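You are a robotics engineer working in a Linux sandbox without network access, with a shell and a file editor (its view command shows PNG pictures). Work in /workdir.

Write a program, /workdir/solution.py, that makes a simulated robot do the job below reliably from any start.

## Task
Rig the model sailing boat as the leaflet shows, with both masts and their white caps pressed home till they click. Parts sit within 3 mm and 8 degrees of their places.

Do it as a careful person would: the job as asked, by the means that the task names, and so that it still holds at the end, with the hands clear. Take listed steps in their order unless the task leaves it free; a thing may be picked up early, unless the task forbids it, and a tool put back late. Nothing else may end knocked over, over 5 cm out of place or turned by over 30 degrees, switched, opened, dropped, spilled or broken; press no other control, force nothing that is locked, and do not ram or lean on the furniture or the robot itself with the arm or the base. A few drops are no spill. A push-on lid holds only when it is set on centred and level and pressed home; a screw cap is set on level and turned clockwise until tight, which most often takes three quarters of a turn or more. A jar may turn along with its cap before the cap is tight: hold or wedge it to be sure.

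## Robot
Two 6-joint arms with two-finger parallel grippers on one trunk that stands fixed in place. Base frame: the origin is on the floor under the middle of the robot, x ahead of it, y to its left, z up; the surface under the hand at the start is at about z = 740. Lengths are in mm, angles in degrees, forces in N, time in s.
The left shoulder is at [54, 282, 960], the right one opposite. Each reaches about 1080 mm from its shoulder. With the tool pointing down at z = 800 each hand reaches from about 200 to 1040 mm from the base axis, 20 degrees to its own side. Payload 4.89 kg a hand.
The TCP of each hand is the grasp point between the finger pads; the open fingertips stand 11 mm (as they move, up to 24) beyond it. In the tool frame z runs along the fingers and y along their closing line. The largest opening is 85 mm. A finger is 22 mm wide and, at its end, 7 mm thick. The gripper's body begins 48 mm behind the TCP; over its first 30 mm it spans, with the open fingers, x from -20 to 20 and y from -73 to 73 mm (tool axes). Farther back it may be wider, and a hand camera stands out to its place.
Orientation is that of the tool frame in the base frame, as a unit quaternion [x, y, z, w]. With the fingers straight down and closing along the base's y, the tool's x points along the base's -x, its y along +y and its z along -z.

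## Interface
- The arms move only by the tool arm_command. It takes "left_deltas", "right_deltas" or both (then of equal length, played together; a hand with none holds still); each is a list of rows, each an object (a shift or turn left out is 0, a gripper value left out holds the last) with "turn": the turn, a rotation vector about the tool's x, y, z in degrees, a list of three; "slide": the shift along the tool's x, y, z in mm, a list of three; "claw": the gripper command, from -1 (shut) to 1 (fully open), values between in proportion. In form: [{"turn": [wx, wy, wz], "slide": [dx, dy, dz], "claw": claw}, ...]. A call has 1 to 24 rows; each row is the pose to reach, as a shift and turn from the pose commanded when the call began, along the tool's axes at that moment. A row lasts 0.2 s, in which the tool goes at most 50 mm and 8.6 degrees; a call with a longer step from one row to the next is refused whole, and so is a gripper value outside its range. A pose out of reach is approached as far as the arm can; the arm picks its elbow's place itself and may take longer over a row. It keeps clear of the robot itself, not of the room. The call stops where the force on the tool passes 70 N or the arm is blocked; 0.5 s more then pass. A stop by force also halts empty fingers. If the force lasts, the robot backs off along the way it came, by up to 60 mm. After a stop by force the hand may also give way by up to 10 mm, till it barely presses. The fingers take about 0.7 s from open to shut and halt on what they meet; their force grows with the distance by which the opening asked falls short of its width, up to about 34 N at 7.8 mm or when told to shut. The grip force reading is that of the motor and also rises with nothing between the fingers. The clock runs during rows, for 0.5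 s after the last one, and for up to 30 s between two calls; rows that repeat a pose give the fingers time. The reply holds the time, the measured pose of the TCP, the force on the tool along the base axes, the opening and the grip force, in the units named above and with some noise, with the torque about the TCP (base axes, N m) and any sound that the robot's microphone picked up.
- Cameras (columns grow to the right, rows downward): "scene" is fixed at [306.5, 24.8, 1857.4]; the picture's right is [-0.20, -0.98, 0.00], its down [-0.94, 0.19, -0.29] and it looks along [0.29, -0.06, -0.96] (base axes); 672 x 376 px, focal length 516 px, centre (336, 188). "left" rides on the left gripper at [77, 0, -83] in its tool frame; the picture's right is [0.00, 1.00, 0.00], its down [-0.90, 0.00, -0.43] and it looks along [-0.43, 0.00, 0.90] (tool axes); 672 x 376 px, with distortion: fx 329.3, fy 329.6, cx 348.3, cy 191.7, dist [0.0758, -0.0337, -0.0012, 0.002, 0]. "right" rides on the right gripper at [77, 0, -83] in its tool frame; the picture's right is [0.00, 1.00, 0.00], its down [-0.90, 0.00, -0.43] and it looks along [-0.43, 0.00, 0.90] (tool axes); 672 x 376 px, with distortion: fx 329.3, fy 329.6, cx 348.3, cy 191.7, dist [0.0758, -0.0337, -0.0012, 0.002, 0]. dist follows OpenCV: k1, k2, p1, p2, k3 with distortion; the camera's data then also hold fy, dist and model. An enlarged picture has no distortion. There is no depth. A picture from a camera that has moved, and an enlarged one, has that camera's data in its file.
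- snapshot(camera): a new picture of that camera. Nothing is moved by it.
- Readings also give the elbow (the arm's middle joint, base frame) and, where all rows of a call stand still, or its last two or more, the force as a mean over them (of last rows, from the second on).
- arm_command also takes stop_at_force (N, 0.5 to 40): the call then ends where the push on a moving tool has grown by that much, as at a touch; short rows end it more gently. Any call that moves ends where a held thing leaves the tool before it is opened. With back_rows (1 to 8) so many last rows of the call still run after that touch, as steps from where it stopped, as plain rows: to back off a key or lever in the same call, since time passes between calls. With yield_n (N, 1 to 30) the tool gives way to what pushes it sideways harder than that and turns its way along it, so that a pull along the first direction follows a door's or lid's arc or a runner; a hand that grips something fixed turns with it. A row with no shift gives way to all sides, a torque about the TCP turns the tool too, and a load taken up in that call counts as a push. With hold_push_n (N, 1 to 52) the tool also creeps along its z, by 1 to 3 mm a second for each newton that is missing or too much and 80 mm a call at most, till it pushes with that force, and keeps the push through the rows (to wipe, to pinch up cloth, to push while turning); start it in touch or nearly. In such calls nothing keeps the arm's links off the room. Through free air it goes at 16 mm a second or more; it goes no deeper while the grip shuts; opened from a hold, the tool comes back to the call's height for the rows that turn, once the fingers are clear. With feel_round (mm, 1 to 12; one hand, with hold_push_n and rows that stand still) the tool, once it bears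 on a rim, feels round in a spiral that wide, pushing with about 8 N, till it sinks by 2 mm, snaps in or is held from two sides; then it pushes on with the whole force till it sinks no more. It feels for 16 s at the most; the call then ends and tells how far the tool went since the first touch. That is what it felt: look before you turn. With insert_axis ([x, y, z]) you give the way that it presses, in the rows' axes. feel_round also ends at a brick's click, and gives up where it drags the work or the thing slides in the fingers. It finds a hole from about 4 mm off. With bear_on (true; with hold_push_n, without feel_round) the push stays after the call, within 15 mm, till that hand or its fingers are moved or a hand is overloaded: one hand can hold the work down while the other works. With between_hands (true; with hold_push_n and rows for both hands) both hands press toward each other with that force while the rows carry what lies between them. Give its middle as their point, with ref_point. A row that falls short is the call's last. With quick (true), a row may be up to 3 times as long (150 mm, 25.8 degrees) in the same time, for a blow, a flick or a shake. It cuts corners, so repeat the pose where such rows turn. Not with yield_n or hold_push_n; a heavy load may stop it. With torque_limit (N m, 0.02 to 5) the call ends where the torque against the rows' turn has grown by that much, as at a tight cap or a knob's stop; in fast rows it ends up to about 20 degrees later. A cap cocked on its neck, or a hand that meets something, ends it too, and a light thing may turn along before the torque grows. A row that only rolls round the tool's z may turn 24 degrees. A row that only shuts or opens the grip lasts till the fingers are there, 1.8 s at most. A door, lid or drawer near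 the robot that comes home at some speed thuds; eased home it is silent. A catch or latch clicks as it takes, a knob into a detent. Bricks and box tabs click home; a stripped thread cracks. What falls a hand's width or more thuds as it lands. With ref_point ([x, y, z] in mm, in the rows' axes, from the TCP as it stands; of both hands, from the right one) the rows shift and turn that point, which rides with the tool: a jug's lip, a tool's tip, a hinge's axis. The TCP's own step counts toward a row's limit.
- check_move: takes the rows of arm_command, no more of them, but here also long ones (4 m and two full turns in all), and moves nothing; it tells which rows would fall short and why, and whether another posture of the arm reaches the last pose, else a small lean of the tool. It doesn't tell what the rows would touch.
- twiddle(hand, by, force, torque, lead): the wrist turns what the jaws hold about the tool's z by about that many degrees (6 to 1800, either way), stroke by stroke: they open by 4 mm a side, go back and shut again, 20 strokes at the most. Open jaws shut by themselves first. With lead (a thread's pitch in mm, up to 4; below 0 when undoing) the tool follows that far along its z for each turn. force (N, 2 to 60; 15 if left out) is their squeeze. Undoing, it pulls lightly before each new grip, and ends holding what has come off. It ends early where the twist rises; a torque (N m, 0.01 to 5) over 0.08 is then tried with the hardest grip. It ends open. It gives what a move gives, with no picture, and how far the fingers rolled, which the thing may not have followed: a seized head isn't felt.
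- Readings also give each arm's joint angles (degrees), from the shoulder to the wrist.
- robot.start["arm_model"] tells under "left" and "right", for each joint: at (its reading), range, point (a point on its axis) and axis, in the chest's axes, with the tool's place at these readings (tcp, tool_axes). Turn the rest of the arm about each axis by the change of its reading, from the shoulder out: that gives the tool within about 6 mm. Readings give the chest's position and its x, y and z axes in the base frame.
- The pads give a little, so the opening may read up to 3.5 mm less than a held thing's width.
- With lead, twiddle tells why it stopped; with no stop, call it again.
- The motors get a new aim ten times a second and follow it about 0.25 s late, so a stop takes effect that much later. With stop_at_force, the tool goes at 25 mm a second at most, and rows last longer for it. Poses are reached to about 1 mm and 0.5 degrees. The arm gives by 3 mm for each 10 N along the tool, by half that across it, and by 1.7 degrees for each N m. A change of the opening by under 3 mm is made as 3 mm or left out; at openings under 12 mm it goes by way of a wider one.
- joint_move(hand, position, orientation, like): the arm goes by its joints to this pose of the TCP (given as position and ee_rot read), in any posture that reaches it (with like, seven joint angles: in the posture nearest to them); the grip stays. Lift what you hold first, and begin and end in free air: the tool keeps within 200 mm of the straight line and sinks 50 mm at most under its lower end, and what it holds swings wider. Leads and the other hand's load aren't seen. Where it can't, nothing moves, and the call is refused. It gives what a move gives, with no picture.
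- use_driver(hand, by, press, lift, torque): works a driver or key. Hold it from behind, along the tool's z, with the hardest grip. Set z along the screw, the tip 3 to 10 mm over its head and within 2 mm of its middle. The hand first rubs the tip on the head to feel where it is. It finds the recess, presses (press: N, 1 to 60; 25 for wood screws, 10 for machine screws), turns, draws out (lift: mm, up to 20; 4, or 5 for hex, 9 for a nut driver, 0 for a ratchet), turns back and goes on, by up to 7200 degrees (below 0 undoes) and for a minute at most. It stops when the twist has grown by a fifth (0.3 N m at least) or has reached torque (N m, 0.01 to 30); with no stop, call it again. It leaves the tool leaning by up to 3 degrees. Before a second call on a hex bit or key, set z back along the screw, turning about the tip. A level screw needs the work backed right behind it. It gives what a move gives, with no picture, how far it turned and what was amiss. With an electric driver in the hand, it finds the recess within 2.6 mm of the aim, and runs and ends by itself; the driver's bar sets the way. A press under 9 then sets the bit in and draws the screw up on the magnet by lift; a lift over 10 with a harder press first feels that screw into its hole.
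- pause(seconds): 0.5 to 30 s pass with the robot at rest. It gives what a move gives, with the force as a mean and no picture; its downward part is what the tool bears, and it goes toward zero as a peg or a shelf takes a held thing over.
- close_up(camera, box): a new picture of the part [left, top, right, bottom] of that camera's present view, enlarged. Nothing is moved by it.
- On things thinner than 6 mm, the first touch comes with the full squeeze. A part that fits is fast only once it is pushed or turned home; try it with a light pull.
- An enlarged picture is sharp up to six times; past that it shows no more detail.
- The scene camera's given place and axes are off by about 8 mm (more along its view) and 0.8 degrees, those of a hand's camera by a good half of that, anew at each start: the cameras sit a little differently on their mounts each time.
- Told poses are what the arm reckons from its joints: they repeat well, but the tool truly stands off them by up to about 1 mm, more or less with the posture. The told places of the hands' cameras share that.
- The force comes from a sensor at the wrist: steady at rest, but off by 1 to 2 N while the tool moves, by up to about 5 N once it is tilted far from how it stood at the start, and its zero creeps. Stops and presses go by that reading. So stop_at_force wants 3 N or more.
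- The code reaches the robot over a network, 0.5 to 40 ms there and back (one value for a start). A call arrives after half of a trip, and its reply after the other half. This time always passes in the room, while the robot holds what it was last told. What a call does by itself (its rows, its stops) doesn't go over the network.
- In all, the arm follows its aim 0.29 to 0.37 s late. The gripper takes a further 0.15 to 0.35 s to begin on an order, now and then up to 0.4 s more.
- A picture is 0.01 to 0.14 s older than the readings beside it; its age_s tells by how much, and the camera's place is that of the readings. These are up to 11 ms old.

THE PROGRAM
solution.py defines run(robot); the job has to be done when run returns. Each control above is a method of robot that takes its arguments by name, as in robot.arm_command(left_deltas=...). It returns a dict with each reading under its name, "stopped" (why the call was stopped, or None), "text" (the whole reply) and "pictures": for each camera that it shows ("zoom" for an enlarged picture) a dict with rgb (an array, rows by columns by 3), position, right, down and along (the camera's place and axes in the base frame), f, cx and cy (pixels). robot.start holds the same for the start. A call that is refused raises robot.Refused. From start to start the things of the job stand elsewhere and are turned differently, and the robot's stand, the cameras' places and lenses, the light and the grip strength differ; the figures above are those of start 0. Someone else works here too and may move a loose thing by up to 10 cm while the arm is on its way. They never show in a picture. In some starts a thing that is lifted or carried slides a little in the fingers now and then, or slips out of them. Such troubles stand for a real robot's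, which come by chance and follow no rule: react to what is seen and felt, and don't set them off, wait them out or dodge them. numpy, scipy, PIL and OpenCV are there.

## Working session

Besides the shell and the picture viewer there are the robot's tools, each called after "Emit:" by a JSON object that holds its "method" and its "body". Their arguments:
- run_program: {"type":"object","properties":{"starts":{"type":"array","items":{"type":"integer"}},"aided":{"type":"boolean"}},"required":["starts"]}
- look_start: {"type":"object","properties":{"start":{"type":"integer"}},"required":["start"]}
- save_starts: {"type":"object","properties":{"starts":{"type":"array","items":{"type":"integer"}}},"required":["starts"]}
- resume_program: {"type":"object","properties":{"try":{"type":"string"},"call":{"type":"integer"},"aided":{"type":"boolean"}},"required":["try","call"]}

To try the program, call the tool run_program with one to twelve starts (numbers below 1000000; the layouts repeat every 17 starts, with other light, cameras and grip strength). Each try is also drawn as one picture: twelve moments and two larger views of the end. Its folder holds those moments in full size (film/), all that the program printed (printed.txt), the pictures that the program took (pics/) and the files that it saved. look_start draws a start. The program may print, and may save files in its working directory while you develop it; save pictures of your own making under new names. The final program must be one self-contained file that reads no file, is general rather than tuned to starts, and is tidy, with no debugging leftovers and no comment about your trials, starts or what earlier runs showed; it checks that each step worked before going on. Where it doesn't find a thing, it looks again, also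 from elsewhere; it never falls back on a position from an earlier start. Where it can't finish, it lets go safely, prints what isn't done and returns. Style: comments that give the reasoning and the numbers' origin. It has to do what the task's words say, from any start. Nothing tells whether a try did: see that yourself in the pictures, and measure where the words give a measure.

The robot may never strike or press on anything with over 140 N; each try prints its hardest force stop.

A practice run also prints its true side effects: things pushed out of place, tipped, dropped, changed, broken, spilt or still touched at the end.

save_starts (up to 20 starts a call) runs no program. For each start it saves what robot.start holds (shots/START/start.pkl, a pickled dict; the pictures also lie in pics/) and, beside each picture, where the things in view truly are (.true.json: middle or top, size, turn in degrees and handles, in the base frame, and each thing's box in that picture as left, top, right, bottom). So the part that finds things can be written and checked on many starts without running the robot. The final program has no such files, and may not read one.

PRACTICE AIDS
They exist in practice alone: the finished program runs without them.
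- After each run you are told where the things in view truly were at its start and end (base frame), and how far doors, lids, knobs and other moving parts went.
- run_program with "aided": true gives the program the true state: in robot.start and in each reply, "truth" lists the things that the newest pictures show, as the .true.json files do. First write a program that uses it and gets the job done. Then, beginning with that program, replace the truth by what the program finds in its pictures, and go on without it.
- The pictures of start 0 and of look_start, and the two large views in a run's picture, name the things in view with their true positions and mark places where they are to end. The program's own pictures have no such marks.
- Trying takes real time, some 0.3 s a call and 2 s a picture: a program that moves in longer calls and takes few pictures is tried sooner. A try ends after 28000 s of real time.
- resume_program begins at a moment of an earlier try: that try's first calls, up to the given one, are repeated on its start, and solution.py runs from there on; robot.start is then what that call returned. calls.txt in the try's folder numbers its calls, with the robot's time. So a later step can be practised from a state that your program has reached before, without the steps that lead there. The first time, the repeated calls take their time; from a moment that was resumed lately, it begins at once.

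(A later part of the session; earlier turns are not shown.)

```bash
cd /workdir; cat src/d_arm.py; grep -n "neighbour" -A14 src/b_models.py | head -80; grep -n "def easel_model" -A22 src/b_models.py; cat dev/lib.py
```

```text
# ---------------------------------------------------------------------------- arms

# Link lengths, as robot.start["arm_model"] gives them.
UPPER_ARM, FOREARM, WRIST_TO_TCP = 425.0, 392.2, 242.0
UPPER_ARM_ASIDE, WRIST_ASIDE, WRIST_AHEAD = 138.0, 133.3, 99.7
REACH = 808.0               # shoulder to wrist; at 817 the elbow is straight
LINK = 62.0                 # radius that covers the links and their joint housings
ROLL_LIMIT = 170.0          # the last joint stops at 175


def lean_and_yaw(R):
    """Tool axes as a lean of the fingers off the vertical (rotation vector) and a yaw."""
    lean = swing(-Z, R[:3, 2])
    x = turn(-lean) @ -R[:3, 0]
    return lean, np.degrees(np.arctan2(x[1], x[0]))


def tool_axes(lean, yaw):
    return turn(lean) @ turn(np.multiply.outer(yaw, Z)) @ DOWN


def wrap(degrees):
    return (degrees + 180) % 360 - 180


class Arm:
    """One arm: its readings, its inverse kinematics and its basic moves."""

    def __init__(self, robot, side):
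        self.robot, self.side = robot, side
        self.sign = 1 if side == "left" else -1
        self.base = np.add(robot.start["chest position"], robot.start["arm_model"][side]["point"][0])
        self.camera_error = np.eye(4)   # true camera in the told camera's axes, found by calibration
        self.bias = np.zeros(3)         # added to the told places, so that both arms agree
        self.gains = np.ones(3)         # the camera's white balance
        self.clicked = False            # set when a push fit is heard to snap
        self.read(robot.start)
        self.unloaded = self.force
        self.mount = inverse(self.tool) @ told_camera(robot.start["pictures"][side])
        self.home = pose((380, self.sign * 560, 1150), tool_axes(0 * Z, self.sign * 20))

    def read(self, reply):
        self.tool = pose(reply[self.side + "_position"] + self.bias, Rotation.from_quat(reply[self.side + "_ee_rot"]).as_matrix())
        self.force = np.array(reply[self.side + "_contact_force"], float)
        self.opening = max(0.0, reply[self.side + "_opening"])
        return self.listen(reply)

    def listen(self, reply):
        self.clicked |= bool(re.search("heard:.*(snap|click)", reply.get("text", "")))
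        return reply

    @property
    def pose(self):
        return self.tool

    @property
    def body(self):
        """The gripper and the links."""
        links = Model(1e3)
        for a, b in itertools.pairwise(self.posture(self.tool)[2]):
            links.rod(a - 45 * unit(b - a), b + 45 * unit(b - a), 46, outline=False)
        return gripper_model(round(self.opening)).solids.at(self.tool) + links.solids

    def skin(self, tool, opening, bare=False):
        """Surface points of the gripper (bare: without its fingers) and, roughly, of the links."""
        axes = np.vstack([steps(a, b, 25) for a, b in itertools.pairwise(self.posture(tool)[2])])
        hand = gripper_model(round(opening)).skin
        hand = hand[hand[:, 2] < -120] if bare else hand
        return np.vstack([apply(tool, hand), (axes[:, None] + 50 * COMPASS[::3]).reshape(-1, 3)])

    def posture(self, tools):
        """Elbow-up solution for tool poses: shoulder-to-wrist stretch, wrist roll, and the joints' places."""
        z = tools[..., :3, 2]
        hub = tools[..., :3, 3] - WRIST_TO_TCP * z - self.base
        radius = np.maximum(norm(hub[..., :2]), WRIST_ASIDE + 1)
        pan = np.arctan2(hub[..., 1], hub[..., 0]) + self.sign * np.arcsin(WRIST_ASIDE / radius)
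        across = np.stack([-np.sin(pan), np.cos(pan), 0 * pan], -1)
        ahead = unit(np.cross(z, across))
        bend = hub - WRIST_AHEAD * ahead
        wrist = bend + self.sign * WRIST_ASIDE * across
        stretch = norm(wrist)
        along = np.minimum((stretch ** 2 + UPPER_ARM ** 2 - FOREARM ** 2) / (2 * stretch), UPPER_ARM)[..., None]
        elbow = along * unit(wrist) + np.sqrt(UPPER_ARM ** 2 - along ** 2) * np.cross(unit(wrist), across)
        roll = np.degrees(np.arctan2(np.sum(tools[..., :3, 1] * ahead, -1), -np.sum(tools[..., :3, 0] * ahead, -1)))
        # The wrist locks up when the fingers point along the elbow's axis, and the gripper meets the forearm
        # when they point back at it.  These count like too far a stretch, as does coming nearer to the trunk
        # or the shoulders than check_move allows.
        front = self.base + np.stack([wrist, bend, hub, hub + WRIST_TO_TCP * z])
        awkward = np.max([500 * (abs(np.sum(z * across, -1)) - 0.93), 300 * (np.sum(z * unit(elbow - wrist), -1) - 0.55),
                          230 - stretch, 222 - radius, 157 - norm((front[-1] - self.base)[..., :2]),
                          257 - (front[..., 0] + 0.3 * np.maximum(self.sign * front[..., 1], -100)).min(0)], 0)
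        shoulder = -self.sign * UPPER_ARM_ASIDE * across
        return np.maximum(stretch, REACH + awkward), roll, self.base + np.stack([shoulder, shoulder + elbow, elbow, wrist, bend, hub], -2)

    def reaches(self, tools, spare=0.0):
        stretch, roll, _ = self.posture(tools)
        return (stretch < REACH - spare) & (abs(roll) < ROLL_LIMIT - spare / 3)

    def send(self, tools, claw=None, **options):
        """One call through the given tool poses, which are taken relative to where the tool is."""
        relative = inverse(self.tool) @ np.asarray(tools)
        rows = [{"slide": T[:3, 3].tolist(), "turn": turn_of(T[:3, :3]).tolist()} for T in relative]
        if claw is not None:
            rows[0]["claw"] = float(claw)
        return self.read(self.robot.arm_command(**{self.side + "_deltas": rows}, **options))

    def between(self, a, b, step, turn_step=7.5):
        """Tool poses from a (left out) to b: straight, and rolling the way the wrist can."""
        (lean0, yaw0), (lean1, yaw1) = lean_and_yaw(a), lean_and_yaw(b)
        if angle(a[:3, 0], b[:3, 0]) + angle(a[:3, 2], b[:3, 2]) < 20:
            spin = wrap(yaw1 - yaw0)
        else:
            roll = self.posture(a)[1] - self.posture(b)[1]      # the joint counts against the yaw
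            spin = roll + wrap(yaw1 - yaw0 - roll)
        n = int(np.ceil(max(norm(b[:3, 3] - a[:3, 3]) / step, (abs(spin) + norm(lean1 - lean0)) / turn_step, 1)))
        t = np.arange(1, n + 1) / n
        return pose(a[:3, 3] + np.outer(t, b[:3, 3] - a[:3, 3]),
                    tool_axes(lean0 + np.outer(t, lean1 - lean0), yaw0 + t * spin))

    def move(self, *goals, step=45.0, opening=None):
        """Go through free air by straight legs; a row is repeated at each corner so it isn't cut."""
        rows, at = [], self.tool
        for goal in goals:
            rows += list(self.between(at, goal, step)) + [goal]
            at = goal
        while rows:
            # A call's rows are turns from its first pose, so they must stay short of a half turn.
            call, rows = rows[:22], rows[22:]
            reply = self.send(call, None if opening is None else claw_for(opening))
            if reply["stopped"] or norm(self.tool[:3, 3] - call[-1][:3, 3]) > 40:
                raise Trouble(f"the {self.side} arm was stopped on its way")
        # After a push the commanded pose is no longer the true one; a second call makes up for that.
        if norm(self.tool[:3, 3] - goals[-1][:3, 3]) > 3:
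            self.glide(goals[-1], step=8, stop_at_force=15)
        if norm(self.tool[:3, 3] - goals[-1][:3, 3]) > 6:
            raise Trouble(f"the {self.side} arm fell short of its goal")
        self.unloaded = self.force      # the sensor's zero depends on how the tool is turned

    def glide(self, *goals, step=1.3, **options):
        """A short, slow move by straight legs, in one call."""
        legs = list(itertools.pairwise((self.tool,) + goals))
        step = max(step, sum(norm(b[:3, 3] - a[:3, 3]) for a, b in legs) / (23 - len(legs)))
        spin = max(2.5, sum(turned(a, b) for a, b in legs) / 8)
        return self.send([T for a, b in legs for T in self.between(a, b, step, spin)][:23] + [goals[-1]], **options)

    def set_fingers(self, opening):
        """Open or shut where the hand is; 0 squeezes with full force."""
        return self.send([self.tool] * 2, claw_for(opening))


def claw_for(opening):
    return np.clip(opening / 42.6 - 1, -1, 1)


def told_camera(picture):
    u, _, vt = np.linalg.svd(np.column_stack([picture[k] for k in ("right", "down", "along")]))
    return pose(picture["position"], u @ vt)
292:def neighbour_model():
293-    """The next table adjoins the mast holder's end, with its own easel and toy; it is left alone."""
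294-    m = Model(14)
295-    m.box((-130, -654, 140), (860, 100, 280), edges=None)
296-    return m
297-
298-
299-def keg_model():
300-    m = Model(2, (Z, X))
301-    m.rod(-13 * Z, 13 * Z, 11)
302-    m.rod(-18 * Z, 18 * Z, 9.5, outline=False)
303-    for side in (Z, -Z):
304-        m.circle(18 * side, 9.5)
305-        m.circle(8.7 * side, 11.1)      # the black hoops
306-        m.circle(12.2 * side, 11.1)
281:def easel_model():
282-    """The leaflet, an A3 sheet, leans back on a foot plate about opposite the tray; the fixtures' axes."""
283-    m = Model(8)
284-    sheet = pose((SHEET_X, 0, 4), turn(-60 * Y))
285-    m.path(apply(sheet, [(300, -210, 0), (0, -210, 0), (0, 210, 0), (300, 210, 0)]))
286-    m.box(apply(sheet, [(156, 0, -5)])[0], (312, 424, 10), sheet[:3, :3], None)
287-    m.box((175, 0, 3), (190, 420, 6), edges=None)
288-    m.paint("table", patch(steps(90, 210, 30), (-222, 222), [0]))
289-    return m
290-
291-
292-def neighbour_model():
293-    """The next table adjoins the mast holder's end, with its own easel and toy; it is left alone."""
294-    m = Model(14)
295-    m.box((-130, -654, 140), (860, 100, 280), edges=None)
296-    return m
297-
298-
299-def keg_model():
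300-    m = Model(2, (Z, X))
301-    m.rod(-13 * Z, 13 * Z, 11)
302-    m.rod(-18 * Z, 18 * Z, 9.5, outline=False)
303-    for side in (Z, -Z):
import glob,pickle,json,sys,time,os
for _f in sorted(glob.glob('/workdir/src/*.py')): exec(compile(open(_f).read(),_f,'exec'))
np.set_printoptions(precision=2,suppress=True,linewidth=170)
STARTS=[17,18,19,20,21,22,24,25,27,28,29,31]
def raw(start):
    d=glob.glob(f'/workdir/runs/01[23]_start{start}')[0]
    V=pickle.load(open(d+'/views.pkl','rb'))
    for v,f in zip(V,sorted(glob.glob(d+'/pics/*zoom.png'))): v['rgb']=cv2.imread(f)[:,:,::-1].copy()
    return V
def truth(start):
    out={}
    for f in glob.glob(f'/workdir/shots/{start%17}/pics/*.true.json'):
        for t in json.load(open(f))['things']: out[(t['name'],tuple(t['centre']))]=t
    return list(out.values())
class FakeArm:
    def __init__(s,side): s.side=side; s.camera_error=np.eye(4); s.bias=np.zeros(3); s.gains=np.ones(3)
def views_of(start,cal=True):
    arms={s:FakeArm(s) for s in('left','right')}; out=[]
    for v in raw(start):
        a=arms[v['side']]; a.tool=v['tool']; a.opening=v['opening']; w=View(v,a); w.kind=v['kind']; out.append(w)
    if cal:
        c=pickle.load(open(f'/tmp/cal{start}.pkl','rb'))
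        for s in arms: arms[s].camera_error=c[s]
    return arms,out
def overlay(view,items,others=None):
    im=view.rgb[:,:,::-1].copy()
    for m,T in items:
        e=m.edges[in_sight(m,T,view,others or Solids())]
        for u in view.project(outline(e,T,view.eye)[0])[0]: cv2.circle(im,tuple((u*16).astype(int)),14,(255,0,255),-1,cv2.LINE_AA,4)
    return im
def show(ims,cols=2,scale=1,out='/tmp/m.png'):
    ims=list(ims)
    while len(ims)%cols: ims.append(ims[0]*0)
    cv2.imwrite(out,cv2.resize(np.vstack([np.hstack(ims[i:i+cols]) for i in range(0,len(ims),cols)]),None,fx=scale,fy=scale,interpolation=cv2.INTER_AREA))
def brief(T): return f'{T[:3,3].round(1)} yaw {np.degrees(np.arctan2(T[1,0],T[0,0])):.1f} tilt {angle(T[:3,2],Z):.1f}'
def logged(run):
    run=run.replace("s","_start")
    d=sorted(glob.glob(f'/workdir/runs/{run}*'),key=len)[0]; L=pickle.load(open(d+'/views.pkl','rb')); fs=sorted(glob.glob(d+'/pics/*zoom.png'),key=lambda f:int(os.path.basename(f).split('_')[0])); out=[]
    for l,f in zip(L,fs[len(fs)-len(L):] if len(fs)>len(L)+1 else fs):
        a=FakeArm(l['side']); a.tool=l['tool']; a.opening=l['opening']; last=[x for x in L if x['side']==l['side']][-1]; a.camera_error=last['err']; a.bias=last.get('bias',np.zeros(3)); a.gains=last.get('gains',a.gains)
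        v=View(dict(rgb=cv2.imread(f)[:,:,::-1],f=l['f'],cx=l['centre'][0]+.5,cy=l['centre'][1]+.5,position=l['told'][:3,3],right=l['told'][:3,0],down=l['told'][:3,1],along=l['told'][:3,2]),a); v.things=l['things']; v.n=len(out); out.append(v)
    return out
def plain(v): return v.rgb[:,:,::-1].copy()

def job_at(run, call):
    """Offline job from a checkpoint, arms at home."""
    g={}; 
    if 'restore' not in globals(): exec(open('/workdir/dev/log.py').read().replace("open('log.txt', 'w')","sys.stdout"),globals())
    path=f'/workdir/runs/{run.replace("s","_start")}/state_{call}.pkl'; S=pickle.load(open(path,'rb'))
    class R:
        start=S['start']
        def pause(s,**k): return S['start']
    j=restore(Job,R(),path)
    for a in j.arms: a.tool=a.home
    return j
def first(run,n=20):
    d=f'/workdir/runs/{run}'; L=pickle.load(open(d+'/views.pkl','rb')); fs=sorted(glob.glob(d+'/pics/*zoom.png'),key=lambda f:int(os.path.basename(f).split('_')[0])); out=[]
    fs=fs[len(fs)-len(L):] if len(fs)>len(L)+1 else fs; arms={}
    for l,f in list(zip(L,fs))[:n]:
        a=arms.setdefault(l['side'],FakeArm(l['side'])); a.tool=l['tool']; a.opening=l['opening']; last=[x for x in L if x['side']==l['side']][-1]; a.camera_error=last['err']; a.bias=last.get('bias',np.zeros(3)); a.gains=last.get('gains',a.gains)
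        out.append(View(dict(rgb=cv2.imread(f)[:,:,::-1],f=l['f'],cx=l['centre'][0]+.5,cy=l['centre'][1]+.5,position=l['told'][:3,3],right=l['told'][:3,0],down=l['told'][:3,1],along=l['told'][:3,2]),a)); out[-1].n=len(out)-1
    s=sorted(glob.glob(d+'/state_*.pkl'),key=lambda f:int(f.split('_')[-1][:-4]))
    if not s: return out,None
    S=pickle.load(open(s[0],'rb'))['things']; names=['hull','fixtures','easel','next table']+[p.name for p in KIT]
    t={n:x[0] for n,x in zip(names,S)}
    if run=='030_start51': t=dict(first('028_start34',1)[1])
    if run=='030_start50': t["foresail's cap"]=pose((805,21,748.2))
    return out,t
KIT=kit_for(Thing('hull',hull_model()))
RUNS=[os.path.basename(d) for d in sorted(glob.glob('/workdir/runs/027_*')+glob.glob('/workdir/runs/028_*')+glob.glob('/workdir/runs/030_*'))]
```

```bash
cd /workdir; cat src/g_planning.py
```

```text
# ---------------------------------------------------------------------------- planning
# Costs are in one made-up unit, in which leaning the hand by 14 degrees costs 1.

SLACK, TIGHT = 5.0, 2.5     # room at each pad when closing in on a part, as a rule and at the least
LOOSE = 3.5                 # and when letting it go
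BACK = 60.0                 # how far off the hand waits before it closes in
RISE = 25.0                 # how far over its entry a part arrives and leaves
CRAWL = 3.0                 # how far a part under an overhang is raised before it is drawn out
REGRASP = 40.0              # cost of putting a part down, or handing it over, to grip it anew

Hold = collections.namedtuple("Hold", "arm grip landing")
# With a stage, the first hold only takes the part there: onto the table or, with a second hold, to the other hand.
# The last hold takes it on to its seat, if it has a landing.
Plan = collections.namedtuple("Plan", "cost first stage second")


def backed(tools, distance):
    return tools @ pose(-np.multiply.outer(distance, Z))


def raised(T, height):
    return shifted(T, np.multiply.outer(height, Z))


def strain(arm, tools, rise, lean=14.0):
    """What a tool pose costs in lean and reach; infinite if it or the ways to it are out of reach."""
    stretch, roll, joints = arm.posture(tools)
    cost = (angle(tools[..., :3, 2], -Z) / lean) ** 2 + np.maximum(stretch - 740, 0) / 8 + np.maximum(abs(roll) - 120, 0) / 10
    ok = (arm.reaches(tools, 3) & arm.reaches(backed(tools, BACK)) & arm.reaches(raised(tools, rise))
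          & (joints[..., 2].min(-1) > TABLE + LINK + 5))
    return np.where(ok, cost, np.inf)


def cramp(gap):
    """What a tight clearance costs; the models are good to a millimetre, and close moves stop at a touch."""
    return np.inf if gap < -0.8 else max(4 - gap, 0) ** 2 + 60 * max(0.6 - gap, 0)


def ranked(costs, extra, tries=20000):
    """Finite costs with their indices, least first, once extra(*index), which is slow to get, is added."""
    waiting = []
    for flat in np.argsort(costs, axis=None)[:tries]:
        index = np.unravel_index(flat, costs.shape)
        while waiting and waiting[0][0] <= costs[index] + 1:
            yield heapq.heappop(waiting)
        if np.isinf(costs[index]):
            break
        total = costs[index] + extra(*index)
        if np.isfinite(total):
            heapq.heappush(waiting, (total, index))
    yield from sorted(waiting)


def fits_hand(part, grip):
    """Can the open fingers slide onto the part, and does it touch only the pads once they are shut?"""
    skin = apply(inverse(grip.tool), part.model.skin)
    way_in = (skin + np.array([0, 12, 30])[:, None, None] * Z).reshape(-1, 3)
    return (gripper_model(round(grip.width)).solids[2:].gap(skin, 3) > 1
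            and gripper_model(round(grip.width + 2 * SLACK)).solids.gap(way_in, 3) > 1)


@functools.cache
def extremes(opening):
    """Corners of the pads, the cable plug and the camera: where the gripper first meets a table."""
    return gripper_model(opening).solids[[0, 1, -3, -2]].corners().reshape(-1, 3)


def hands_apart(giver, taker):
    """Least gap between two hands on one part, also while either of them comes or goes."""
    solids = gripper_model(round(giver.width + 2 * SLACK)).solids
    skin = gripper_model(round(taker.width + 2 * SLACK)).skin[::2]
    return min(solids.gap(apply(inverse(backed(giver.tool, a)) @ backed(taker.tool, b), skin), 40)
               for a, b in ((0, 0), (0, 40), (40, 0)))


def room(scene, arm, tool, opening, points, rise):
    """What the clearance costs at a tool pose and on the ways to it, along the fingers and from rise above."""
    tools = np.vstack([backed(tool, (0, 12, 35, BACK)), raised(tool, (rise / 3, rise))])
    return cramp(scene.clearance(arm, tools, opening, points[norm(points - tool[:3, 3]) < 650], enough=-0.8))


class Planner:
    """Chooses the arm and the grip for one part, and a change of grip where one will not do.

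    Options are indexed by arm (a, b), grip (g, h), landing (t) and stage (s).
    """

    def __init__(self, scene, part, ignoring=()):
        self.scene, self.part, self.arms = scene, part, scene.arms
        self.points, self.solids, self.rise = scene.skin(part, *ignoring), scene.solids(part), part.entry + RISE
        self.grips = part.grips + ([part.grip._replace(tool=inverse(part.offset))] if part.held else [])
        self.tools, self.landings = np.array([grip.tool for grip in self.grips]), part.seat() @ part.landings
        for name in ("grip_cost", "pick_cost", "place_cost"):
            setattr(self, name, functools.cache(getattr(self, name)))
        # The risks that go with a grip count half at the pick and half at the seat.
        self.risks = risks = np.array([grip.cost + 12 * part.failures[tuple(grip.point)] for grip in self.grips]) / 2
        self.outlines = np.array([extremes(round(grip.width)) for grip in self.grips])
        self.picks = np.array([strain(arm, part.pose @ self.tools, self.rise) + risks for arm in self.arms])
        self.picks[:, apply(part.pose @ self.tools, self.outlines)[..., 2].min(1) < TABLE - 1] = np.inf
        self.places = np.array([strain(arm, self.landings @ self.tools[:, None], self.rise, 10 if part.clicks else 14) + risks[:, None]
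                                for arm in self.arms])
        if len(part.twins) <= 4:        # best by the first landing, and the same way round as it lay in the kit
            t = np.arange(len(part.landings))
            self.places += 8 * (t >= len(part.twins)) + 15 * (t % len(part.twins) > 0)
        self.pinned = self.roofed(part.pose)
        if part.held:
            self.picks[:] = np.inf
            self.picks[self.arms.index(part.carrier), -1] = 0

    def grip_cost(self, g):
        return 0.0 if g == len(self.part.grips) or fits_hand(self.part, self.grips[g]) else np.inf

    def room(self, a, g, T, play=SLACK):
        opening = self.grips[g].width + 2 * play
        cost = self.grip_cost(g) or room(self.scene, self.arms[a], T @ self.tools[g], opening, self.points, self.rise)
        return cost + (np.isfinite(cost) and self.pinch_cost(g, T))

    def pinch_cost(self, g, T):
        """The pads must not shut on something else first, such as the plate that the part lies on."""
        tool = T @ self.tools[g]
        pads = gripper_model(round(self.grips[g].width)).solids[:2].at(tool)
        return 8 * REGRASP * (pads.gap(self.points[norm(self.points - tool[:3, 3]) < 90], 1) < -0.5)

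    def snags(self, poses, points):
        """Would the part itself run into the points at any of the poses?"""
        points = points[norm(points - poses[0, :3, 3]) < 2 * self.part.model.radius + BACK + 30]
        return any(self.part.model.solids.at(T).gap(points, 1) < -2 for T in poses)

    def roofed(self, T):
        return self.snags(raised(T, steps(self.part.entry + 6, self.rise, 5)), self.points)

    def pick_cost(self, a, g):
        return 0.0 if self.part.held else np.inf if self.pinned else self.room(a, g, self.part.pose)

    def place_cost(self, a, g, t):
        cost = self.room(a, g, self.landings[t], LOOSE)
        return cost + (np.isfinite(cost) and self.blindness(g, raised(self.landings[t], self.part.entry + 9)))

    def blindness(self, g, T):
        """What it costs that the hand's camera sees little of the part at T or of its seat, or sees them side on."""
        part, tool = self.part, T @ self.tools[g]
        eye, joint = (tool @ CAMERA)[:3, 3], apply(T, part.mating)
        solids = gripper_model(round(self.grips[g].width)).solids[:-2].at(tool) + part.model.solids.at(T) + self.solids
        cost = max(angle(eye - joint.mean(0), Z) - 50, 0) * 2
        for model, at in ((part.model, T), (part.base.model, part.base.pose)):
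            points = outline(model.edges, at, eye)[0]
            points = points[norm(points[:, None] - joint).min(1) < 45]
            q = apply(inverse(tool @ CAMERA), points)
            seen = (abs(q[:, :2]) < q[:, 2:] * (0.95, 0.52)).all(1)
            cost += 250 * max(0.2 - np.sum(~solids.hide(points[seen], eye)) / len(points), 0)
        return cost

    def hold(self, a, g, t=None):
        return Hold(self.arms[a], self.grips[g], None if t is None else self.part.landings[t])

    def assorted(self, costs, extra):
        """The best option, with its cost, for each arm, point of the part, slant to its axis and side for the camera."""
        kinds = np.column_stack([[grip.point for grip in self.grips], np.round(angle(self.tools[:, :3, 2], Z) / 15),
                                 self.tools[:, 2, 0] > 0.01])
        found = []
        for a, kind in itertools.product(range(2), np.unique(kinds, axis=0)):
            members = np.flatnonzero((kinds == kind).all(1))
            best = ranked(costs[a, members], lambda i, *t: extra(a, members[i], *t), 50)
            found += [(cost, (a, members[i], *t)) for cost, (i, *t) in itertools.islice(best, 1)]
        return sorted(found)

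    def on_the_table(self, avoid=NOWHERE, anyhow=False, count=1500):
        """Random poses in which the part rests steadily on a free stretch of the table.

        anyhow: in any attitude instead, and as low there as the hand that holds it can come.
        """
        model, yaws = self.part.model, RANDOM.uniform(0, 360, count)
        if anyhow:
            R = tool_axes(RANDOM.normal(size=(count, 3)) * (35, 35, 0), yaws) @ self.part.offset[:3, :3]
            heights = np.hstack([R[:, 2] @ model.skin.T, R[:, 2] @ apply(self.tools[-1], self.outlines[-1]).T - 4])
        else:
            R = turn(yaws[:, None] * Z) @ turn(swing(RANDOM.choice(model.ups, count), Z)) @ RANDOM.choice(self.part.twins[:, :3, :3], count)
            heights = R[:, 2] @ model.skin.T
        stages = pose(RANDOM.uniform((330, -520, TABLE), (850, 520, TABLE), (count, 3)) - heights.min(1)[:, None] * Z, R)
        skins = apply(stages, model.skin[::len(model.skin) // 40])
        free = cKDTree(np.vstack([self.points, avoid])[:, :2]).query(skins[..., :2])[0].min(1) > 40
        steady = np.ptp(heights, axis=1) < 2 * np.ptp(model.skin, axis=0).min()
        return stages[free & (steady | anyhow) & self.scene.on_table(skins.reshape(-1, 3), 60).reshape(count, -1).all(1)]

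    def in_the_air(self, count=1500):
        """Random poses in front of the robot, above the masts."""
        places = RANDOM.uniform((450, -150, TABLE + 330), (680, 150, TABLE + 430), (count, 3))
        return pose(places, Rotation.random(count, RANDOM).as_matrix()) @ pose(-self.part.model.middle)

    def strains(self, options, stages, lean=14.0):
        """Cost of each option at each stage, as far as it is quick to get."""
        costs = np.zeros((len(options), len(stages)))
        for row, (cost, (a, g, *_)) in zip(costs, options):
            tools = stages @ self.tools[g]
            above = apply(tools, self.outlines[g])[..., 2].min(1) > TABLE
            row[:] = np.where(above, cost + strain(self.arms[a], tools, self.rise, lean), np.inf)
        return costs

    def direct(self):
        def extra(a, g, t):
            return self.pick_cost(a, g) + (np.isfinite(self.pick_cost(a, g)) and self.place_cost(a, g, t))

        for cost, index in ranked(self.picks[..., None] + self.places, extra, 6000):
            return Plan(cost + 30 * self.part.held * self.part.setbacks, self.hold(*index), None, None)

    def by_the_table(self, gives, takes):
        stages = self.on_the_table()
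        costs = self.strains(gives, stages) + self.strains(takes, stages).min(0) + REGRASP
        for cost, (i, s) in ranked(costs, lambda i, s: self.room(*gives[i][1], stages[s]), 3000):
            return Plan(cost, self.hold(*gives[i][1]), stages[s], None)

    def crowding(self, a, g, b, h):
        """What it costs to have both hands on the part."""
        return np.inf if a == b else cramp(hands_apart(self.grips[g], self.grips[h]) / 4 - 2)

    def by_the_other_hand(self, gives, takes):
        stages = self.in_the_air()
        costs = self.strains(gives, stages, 28)[:, None] + self.strains(takes, stages, 28) + REGRASP
        for i, j in np.ndindex(costs.shape[:2]):
            (a, g), (b, h, _) = gives[i][1], takes[j][1]
            costs[i, j] += self.crowding(a, g, b, h)

        def extra(i, j, s):
            (a, g), (b, h, _) = gives[i][1], takes[j][1]
            ends = [(self.arms[a], stages[s] @ self.tools[g]), (self.arms[b], stages[s] @ self.tools[h])]
            gaps = [self.scene.clearance(arm, backed(tool, (0, BACK)), 40, np.vstack([self.points, other.skin(at, 40, bare=True)]))
                    for (arm, tool), (other, at) in (ends, ends[::-1])]
            return sum(cramp(gap - 26) for gap in gaps)

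        for cost, (i, j, s) in ranked(costs, extra, 600):
            return Plan(cost, self.hold(*gives[i][1]), stages[s], self.hold(*takes[j][1]))

    def there_and_back(self, gives, takes):
        """Where the same arm has to pick and place the part, the other one holds it while that changes its grip."""
        helpers = [(cost + REGRASP + min(more + self.crowding(a, g, b, h) for more, (b, h, _) in takes), (a, g, None))
                   for cost, (a, g) in self.assorted(np.array([self.risks] * 2), lambda a, g: self.grip_cost(g))]
        return self.by_the_other_hand(gives, sorted(helpers, key=lambda helper: helper[0])[:40])

    def aside(self, avoid=NOWHERE, midway=False):
        """Just put the part down somewhere free, where it is easier to get at; with midway, for either arm."""
        gives = self.assorted(self.picks, self.pick_cost)
        for anyhow in (False, self.part.held):
            stages = self.on_the_table(avoid, anyhow)
            _, y, z = apply(stages, [self.part.model.middle])[:, 0].T
            drawback = angle(stages[:, :3, 2], Z) / 10 + (z - TABLE) / 3 + midway * abs(y) / 10
            for cost, (i, s) in ranked(self.strains(gives, stages) + drawback, lambda i, s: self.room(*gives[i][1], stages[s]), 3000):
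                return Plan(cost, self.hold(*gives[i][1]), stages[s], None)
        if self.part.held:
            raise Trouble(f"no place was found to put the {self.part.name} down")
        raise HemmedIn(f"no way was found to grip the {self.part.name}")

    def squeeze_in(self, loose):
        """A hold with little slack and no room above, and the loose parts that have to go for it, as few as may be."""
        def hinders(points, a, g):
            tool, opening = self.part.pose @ self.tools[g], self.grips[g].width + 2 * TIGHT
            way_out = backed(raised(tool, CRAWL), steps(10, BACK, 5)) @ inverse(self.tools[g])
            return np.inf if self.snags(way_out, points) else room(self.scene, self.arms[a], tool, opening, points, CRAWL)

        def in_the_way(a, g):
            bearable = hinders(NOWHERE, a, g) + REGRASP
            return [other for other in loose if hinders(apply(other.pose, other.model.skin), a, g) > bearable]

        def extra(a, g):
            cost = self.grip_cost(g) or hinders(self.points, a, g)
            return cost + (np.isfinite(cost) and 3 * REGRASP * len(in_the_way(a, g)))

        for _, index in ranked(self.picks, extra, 3000):
            return self.hold(*index), in_the_way(*index)
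        return None, []

    def best(self):
        if self.roofed(self.landings[0]):
            raise Blocked(f"something lies over the {self.part.name}'s place")
        plans = [self.direct()]
        if not plans[0] or plans[0].cost > REGRASP + 10:
            good = np.where(self.places < self.places.min() + 14, self.places, np.inf)
            gives = self.assorted(self.picks, self.pick_cost)
            takes = self.assorted(good, self.place_cost) or self.assorted(self.places, self.place_cost)
            if not takes:
                raise Blocked(f"the {self.part.name}'s place is out of reach or blocked")
            plans.append(self.by_the_table(gives, takes[:40]))
            if self.part.model.radius > SMALL:
                plans.append(self.by_the_other_hand(gives[:40], takes[:40]))
                if not any(plans) and self.part.moves and gives:
                    return self.there_and_back(gives[:40], takes[:4]) or self.aside(midway=True)
        plan = min(filter(None, plans), key=lambda plan: plan.cost, default=None)
        # Two changes of grip beat a very poor plan, unless the part has been moved about before.
        return plan if plan and (plan.cost < 2 * REGRASP + 20 or self.part.moves > 1) else self.aside(midway=True)
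```

```bash
cd /workdir; ls -lt dev/*.py | head -12; for d in runs/*; do n=$(ls $d/state_*.pkl 2>/dev/null | wc -l); s=${d##*start}; s=${s%%[!0-9]*}; if [ $n -gt 8 ]; then echo "$((s%17)) $d $n"; fi; done | sort -n | awk '{a[$1]=a[$1]" "$2":"$3} END{for(k in a) print k, a[k]}' | sort -n | sed 's/runs\///g'; grep -n "def gap" -A16 src/b_models.py; cat dev/log.py | head -70
```

```text
-rw-r--r-- 1 agent agent   1256 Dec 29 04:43 dev/t.py
-rw-r--r-- 1 agent agent 136528 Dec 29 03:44 dev/final_b.py
-rw-r--r-- 1 agent agent    316 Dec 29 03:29 dev/run2.py
-rw-r--r-- 1 agent agent    365 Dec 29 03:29 dev/e.py
-rw-r--r-- 1 agent agent   1250 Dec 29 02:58 dev/off.py
-rw-r--r-- 1 agent agent 136165 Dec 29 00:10 dev/final_a.py
-rw-r--r-- 1 agent agent    788 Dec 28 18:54 dev/q.py
-rw-r--r-- 1 agent agent   1546 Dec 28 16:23 dev/run6.py
-rw-r--r-- 1 agent agent    601 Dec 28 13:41 dev/q2.py
-rw-r--r-- 1 agent agent   4539 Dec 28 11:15 dev/lib.py
-rw-r--r-- 1 agent agent   7159 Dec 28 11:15 dev/log.py
-rw-r--r-- 1 agent agent    928 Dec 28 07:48 dev/run5.py
0  015_start17:12 019_start17:19 020_start17:18 028_start34:19 030_start51:18 032_start51:20 034_start68:21 037_start85:19 039_start17:24
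1  021_start18:34 024_start18:28 025_start18:21 028_start35:19 030_start52:18 034_start69:20 037_start86:19 039_start18:39
2  019_start19:25 020_start19:18 028_start36:19 030_start53:18 034_start70:19 037_start87:18 039_start19:25
3  021_start20:21 024_start20:46 025_start20:29 027_start20:21 028_start37:19 030_start54:37 034_start71:23 037_start88:22 039_start20:22
4  021_start21:18 028_start38:18 030_start55:19 034_start72:19 037_start89:19 039_start21:43
5  021_start22:24 028_start39:19 030_start56:18 034_start73:18 037_start90:19 039_start22:25
6  024_start23:21 028_start40:19 030_start57:19 034_start74:19 039_start23:80
7  021_start24:13 024_start24:18 028_start41:18 032_start58:18 034_start75:20 039_start24:70
8  021_start25:12 028_start42:20 032_start59:20 034_start76:18
9  024_start26:18 028_start43:25 032_start60:18 034_start77:18
10  024_start27:25 025_start27:28 027_start27:18 028_start44:28 032_start61:21 034_start78:19 036_start78:16 037_start95:18 042_start78:16
11  024_start28:31 025_start28:24 028_start45:28 032_start62:35 034_start79:20
12  024_start29:18 030_start46:19 032_start63:20 037_start80:20
13  025_start30:24 027_start30:18 030_start47:18 032_start64:18 037_start81:19
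14  025_start31:30 027_start31:19 030_start48:19 032_start65:23 037_start82:19
15  025_start32:41 027_start32:18 030_start49:18 032_start66:19 037_start83:38
16  025_start33:33 027_start33:19 030_start50:34 032_start50:18 032_start67:18 037_start84:18
35:    def gap(self, points, limit):
36-        """Least distance from a solid to a point, below zero inside it, and at most limit."""
37-        if not len(points):
38-            return limit
39-        corners = self.corners()
40-        near = self[((corners.min(1) < points.max(0) + limit) & (corners.max(1) > points.min(0) - limit)).all(1)]
41-        q, r = near.local(points), near.rounds
42-        d = abs(q) - near.halves[:, None]
43-        d[r, :, 0] = np.hypot(q[r, :, 0], q[r, :, 1]) - near.halves[r, :1]
44-        d[r, :, 1] = -1e3
45-        d = d[d.max(-1) < limit]
46-        return (norm(np.maximum(d, 0)) + np.minimum(d.max(-1), 0)).min(initial=limit)
47-
48-    def hide(self, points, eye):
49-        """Which of the points one of the solids hides from the eye."""
50-        if not len(points):
51-            return np.zeros(0, bool)


# ---- development only: logging and checkpoints
import pickle, time, sys, os
np.set_printoptions(precision=2, suppress=True, linewidth=200)
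def brief(T): return f'{T[:3,3].round(1)} yaw {np.degrees(np.arctan2(T[1,0],T[0,0])):.1f} tilt {angle(T[:3,2],Z):.1f}'
LOG = dict(views=[], n=0, t=0); LOGF = open('log.txt', 'w')
def log(*a): print(*a, file=LOGF, flush=True)
class Spy:
    def __init__(s, r): s.r = r; s.start = r.start; s.Refused = r.Refused
    def __getattr__(s, k):
        def call(**kw):
            LOG['n'] += 1; r = getattr(s.r, k)(**kw); LOG['t'] = r.get('time_s', LOG['t'])
            opt = {a: b for a, b in kw.items() if not a.endswith('deltas')}
            snd = [l for l in r['text'].split('\n') if any(w in l.lower() for w in ('sound', 'heard', 'feel', 'felt', 'click', 'thud'))]
            if k == 'arm_command' and ('feel_round' in opt or r['stopped'] or snd or max(abs(np.r_[r['left_contact_force'], r['right_contact_force']])) > 6):
                sd = 'left' if 'left_deltas' in kw else 'right'
                log(f"   #{LOG['n']} {"feel" if "feel_round" in opt else ""} {r[sd+'_position']} F{r[sd+'_contact_force']} o{r[sd+'_opening']}", (r['stopped'] or '').split(': ', 1)[-1].replace('the force on the tool changed', 'F')[:60], *snd)
            return r
        return call
def spy(cls, name, after):
    old = getattr(cls, name)
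    def new(self, *a, **k):
        t = time.process_time(); r = old(self, *a, **k); after(self, r, time.process_time() - t, *a, **k); return r
    new.__name__ = name; setattr(cls, name, new)
def _zoom(self, v, dt, arm, box):
    v.n = len(LOG['views'])
    LOG['views'].append(dict(side=arm.side, told=v.told, f=v.f, centre=v.centre, tool=arm.tool, opening=arm.opening, err=arm.camera_error, bias=arm.bias, gains=arm.gains, things={t.name: t.pose for t in self.known()}))
    pickle.dump(LOG['views'], open('views.pkl', 'wb'))
spy(Lookout, 'zoom', _zoom)
spy(Lookout, 'candidates', lambda s, f, dt, th, views, hints=(), anywhere=False: log(f'  cand {th.name} v{views[0].n}-{views[-1].n}', 'any' * anywhere, np.array([x.support for x in f[:3]]), brief(f[0].pose) if f else '', '%.1fs' % dt))
def gripinfo(g): return f'pt {g.point} w{g.width:.0f} c{g.cost:.0f}'
def _plan(s, p, dt, *a):
    part = s.part; h = p.second or p.first
    log(f' plan {part.name} cost {p.cost:.0f} {dt:.0f}s {p.first.arm.side} {gripinfo(p.first.grip)} tilt {angle((part.pose@p.first.grip.tool)[:3,2],-Z):.0f}', '' if p.stage is None else 'stage ' + brief(p.stage),
        '' if h.landing is None else f'{h.arm.side} {gripinfo(h.grip)} tilt {angle((part.seat()@h.landing@h.grip.tool)[:3,2],-Z):.0f}')
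spy(Planner, 'best', _plan)
spy(Handler, "grasp", lambda s, r, dt, part, hold, *a: log(f' picked {part.name} #{LOG["n"]} o{hold.arm.opening}'))
_refine = refine; FITS = []
def refine(*a, **k):
    f = _refine(*a, **k); FITS.append(f); return f
def miss(part, landing=None): return twist_of(inverse(part.nearest_seat() if landing is None else part.seat() @ landing) @ part.pose).round(1)
def inhand(part):
    c = pose(apply(inverse(part.grip.tool), [part.grip.point])[0]); return twist_of(inverse(c) @ part.offset @ part.grip.tool @ c).round(1)
def _held(s, r, dt, part, views):
    LOG['held'] = '/'.join(f'{_refine(part.model, part.pose, [v], s.solids(part), reach=(.4,)).support:.2f}' for v in views)
    for v in views: LOG['views'][v.n].update(things={t.name: t.pose for t in s.known()}, told=v.told)
    if views[0].arm is not part.carrier or not r: log(f'  held v{views[0].n} {r} {LOG["held"]} hand', inhand(part))
spy(Handler, 'measure_held', _held)
def _line(s, r, dt, part, landing, w):
    T = part.seat() @ landing; m = (apply(part.pose, part.mating) - apply(T, part.mating)).round(1)
    log(f'  line v{len(LOG["views"])-len(w)} #{LOG["n"]} {LOG["held"]} miss', *m, 'hand', inhand(part))
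spy(Handler, 'line_up', _line)
def _insp(s, r, dt, part, views):
    for v in views: LOG['views'][v.n].update(things={t.name: t.pose for t in s.known()}, told=v.told)
    pickle.dump(LOG['views'], open('views.pkl', 'wb'))
    log(f'  inspect {part.name} v{views[0].n}{"+" * (len(views) - 1)}', 'REFOUND' * (views[-1].n < len(LOG['views']) - 1), '/'.join(f'{_refine(part.model, part.pose, [v], s.solids(part), reach=(.4,)).support:.2f}' for v in views), miss(part), part.sits(), 'clicked' * part.clicked)
spy(Job, 'inspect', _insp)
def _send(s, r, dt, tools, claw=None, **o):
    e = norm(s.tool[:3, 3] - tools[-1][:3, 3])
    if e > 2 and not r['stopped'] and norm(s.force - s.unloaded) < 6 and not o.get('hold_push_n') and (e > 12 or len(tools) < 22): log(f'   short #{LOG["n"]} {s.side} {e:.1f}', s.tool[:3, 3], s.posture(s.tool)[0].round(), s.posture(s.tool)[2][3:].round().tolist())
spy(Arm, 'send', _send)
spy(Job, 'find_hull', lambda s, r, dt: log('  hull', brief(s.hull.pose)))
spy(Job, 'advance', lambda s, r, dt, part: save(s, f'{part.name} done={part.done}'))
spy(Job, 'recover', lambda s, r, dt, part: save(s, 'recovered'))
spy(Lookout, 'take_stock', lambda s, r, dt: save(s, f'stock bias {s.arms[0].bias} gains {s.arms[0].gains} {s.arms[1].gains}'))
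_print = print
def print(*a, **k):
    _print(*a, **k); 'file' in k or log(f'!! #{LOG["n"]}', *a)
    if isinstance(sys.exc_info()[1], (ValueError, cv2.error)): import traceback; _print('NUMERIC'); log(traceback.format_exc())
```

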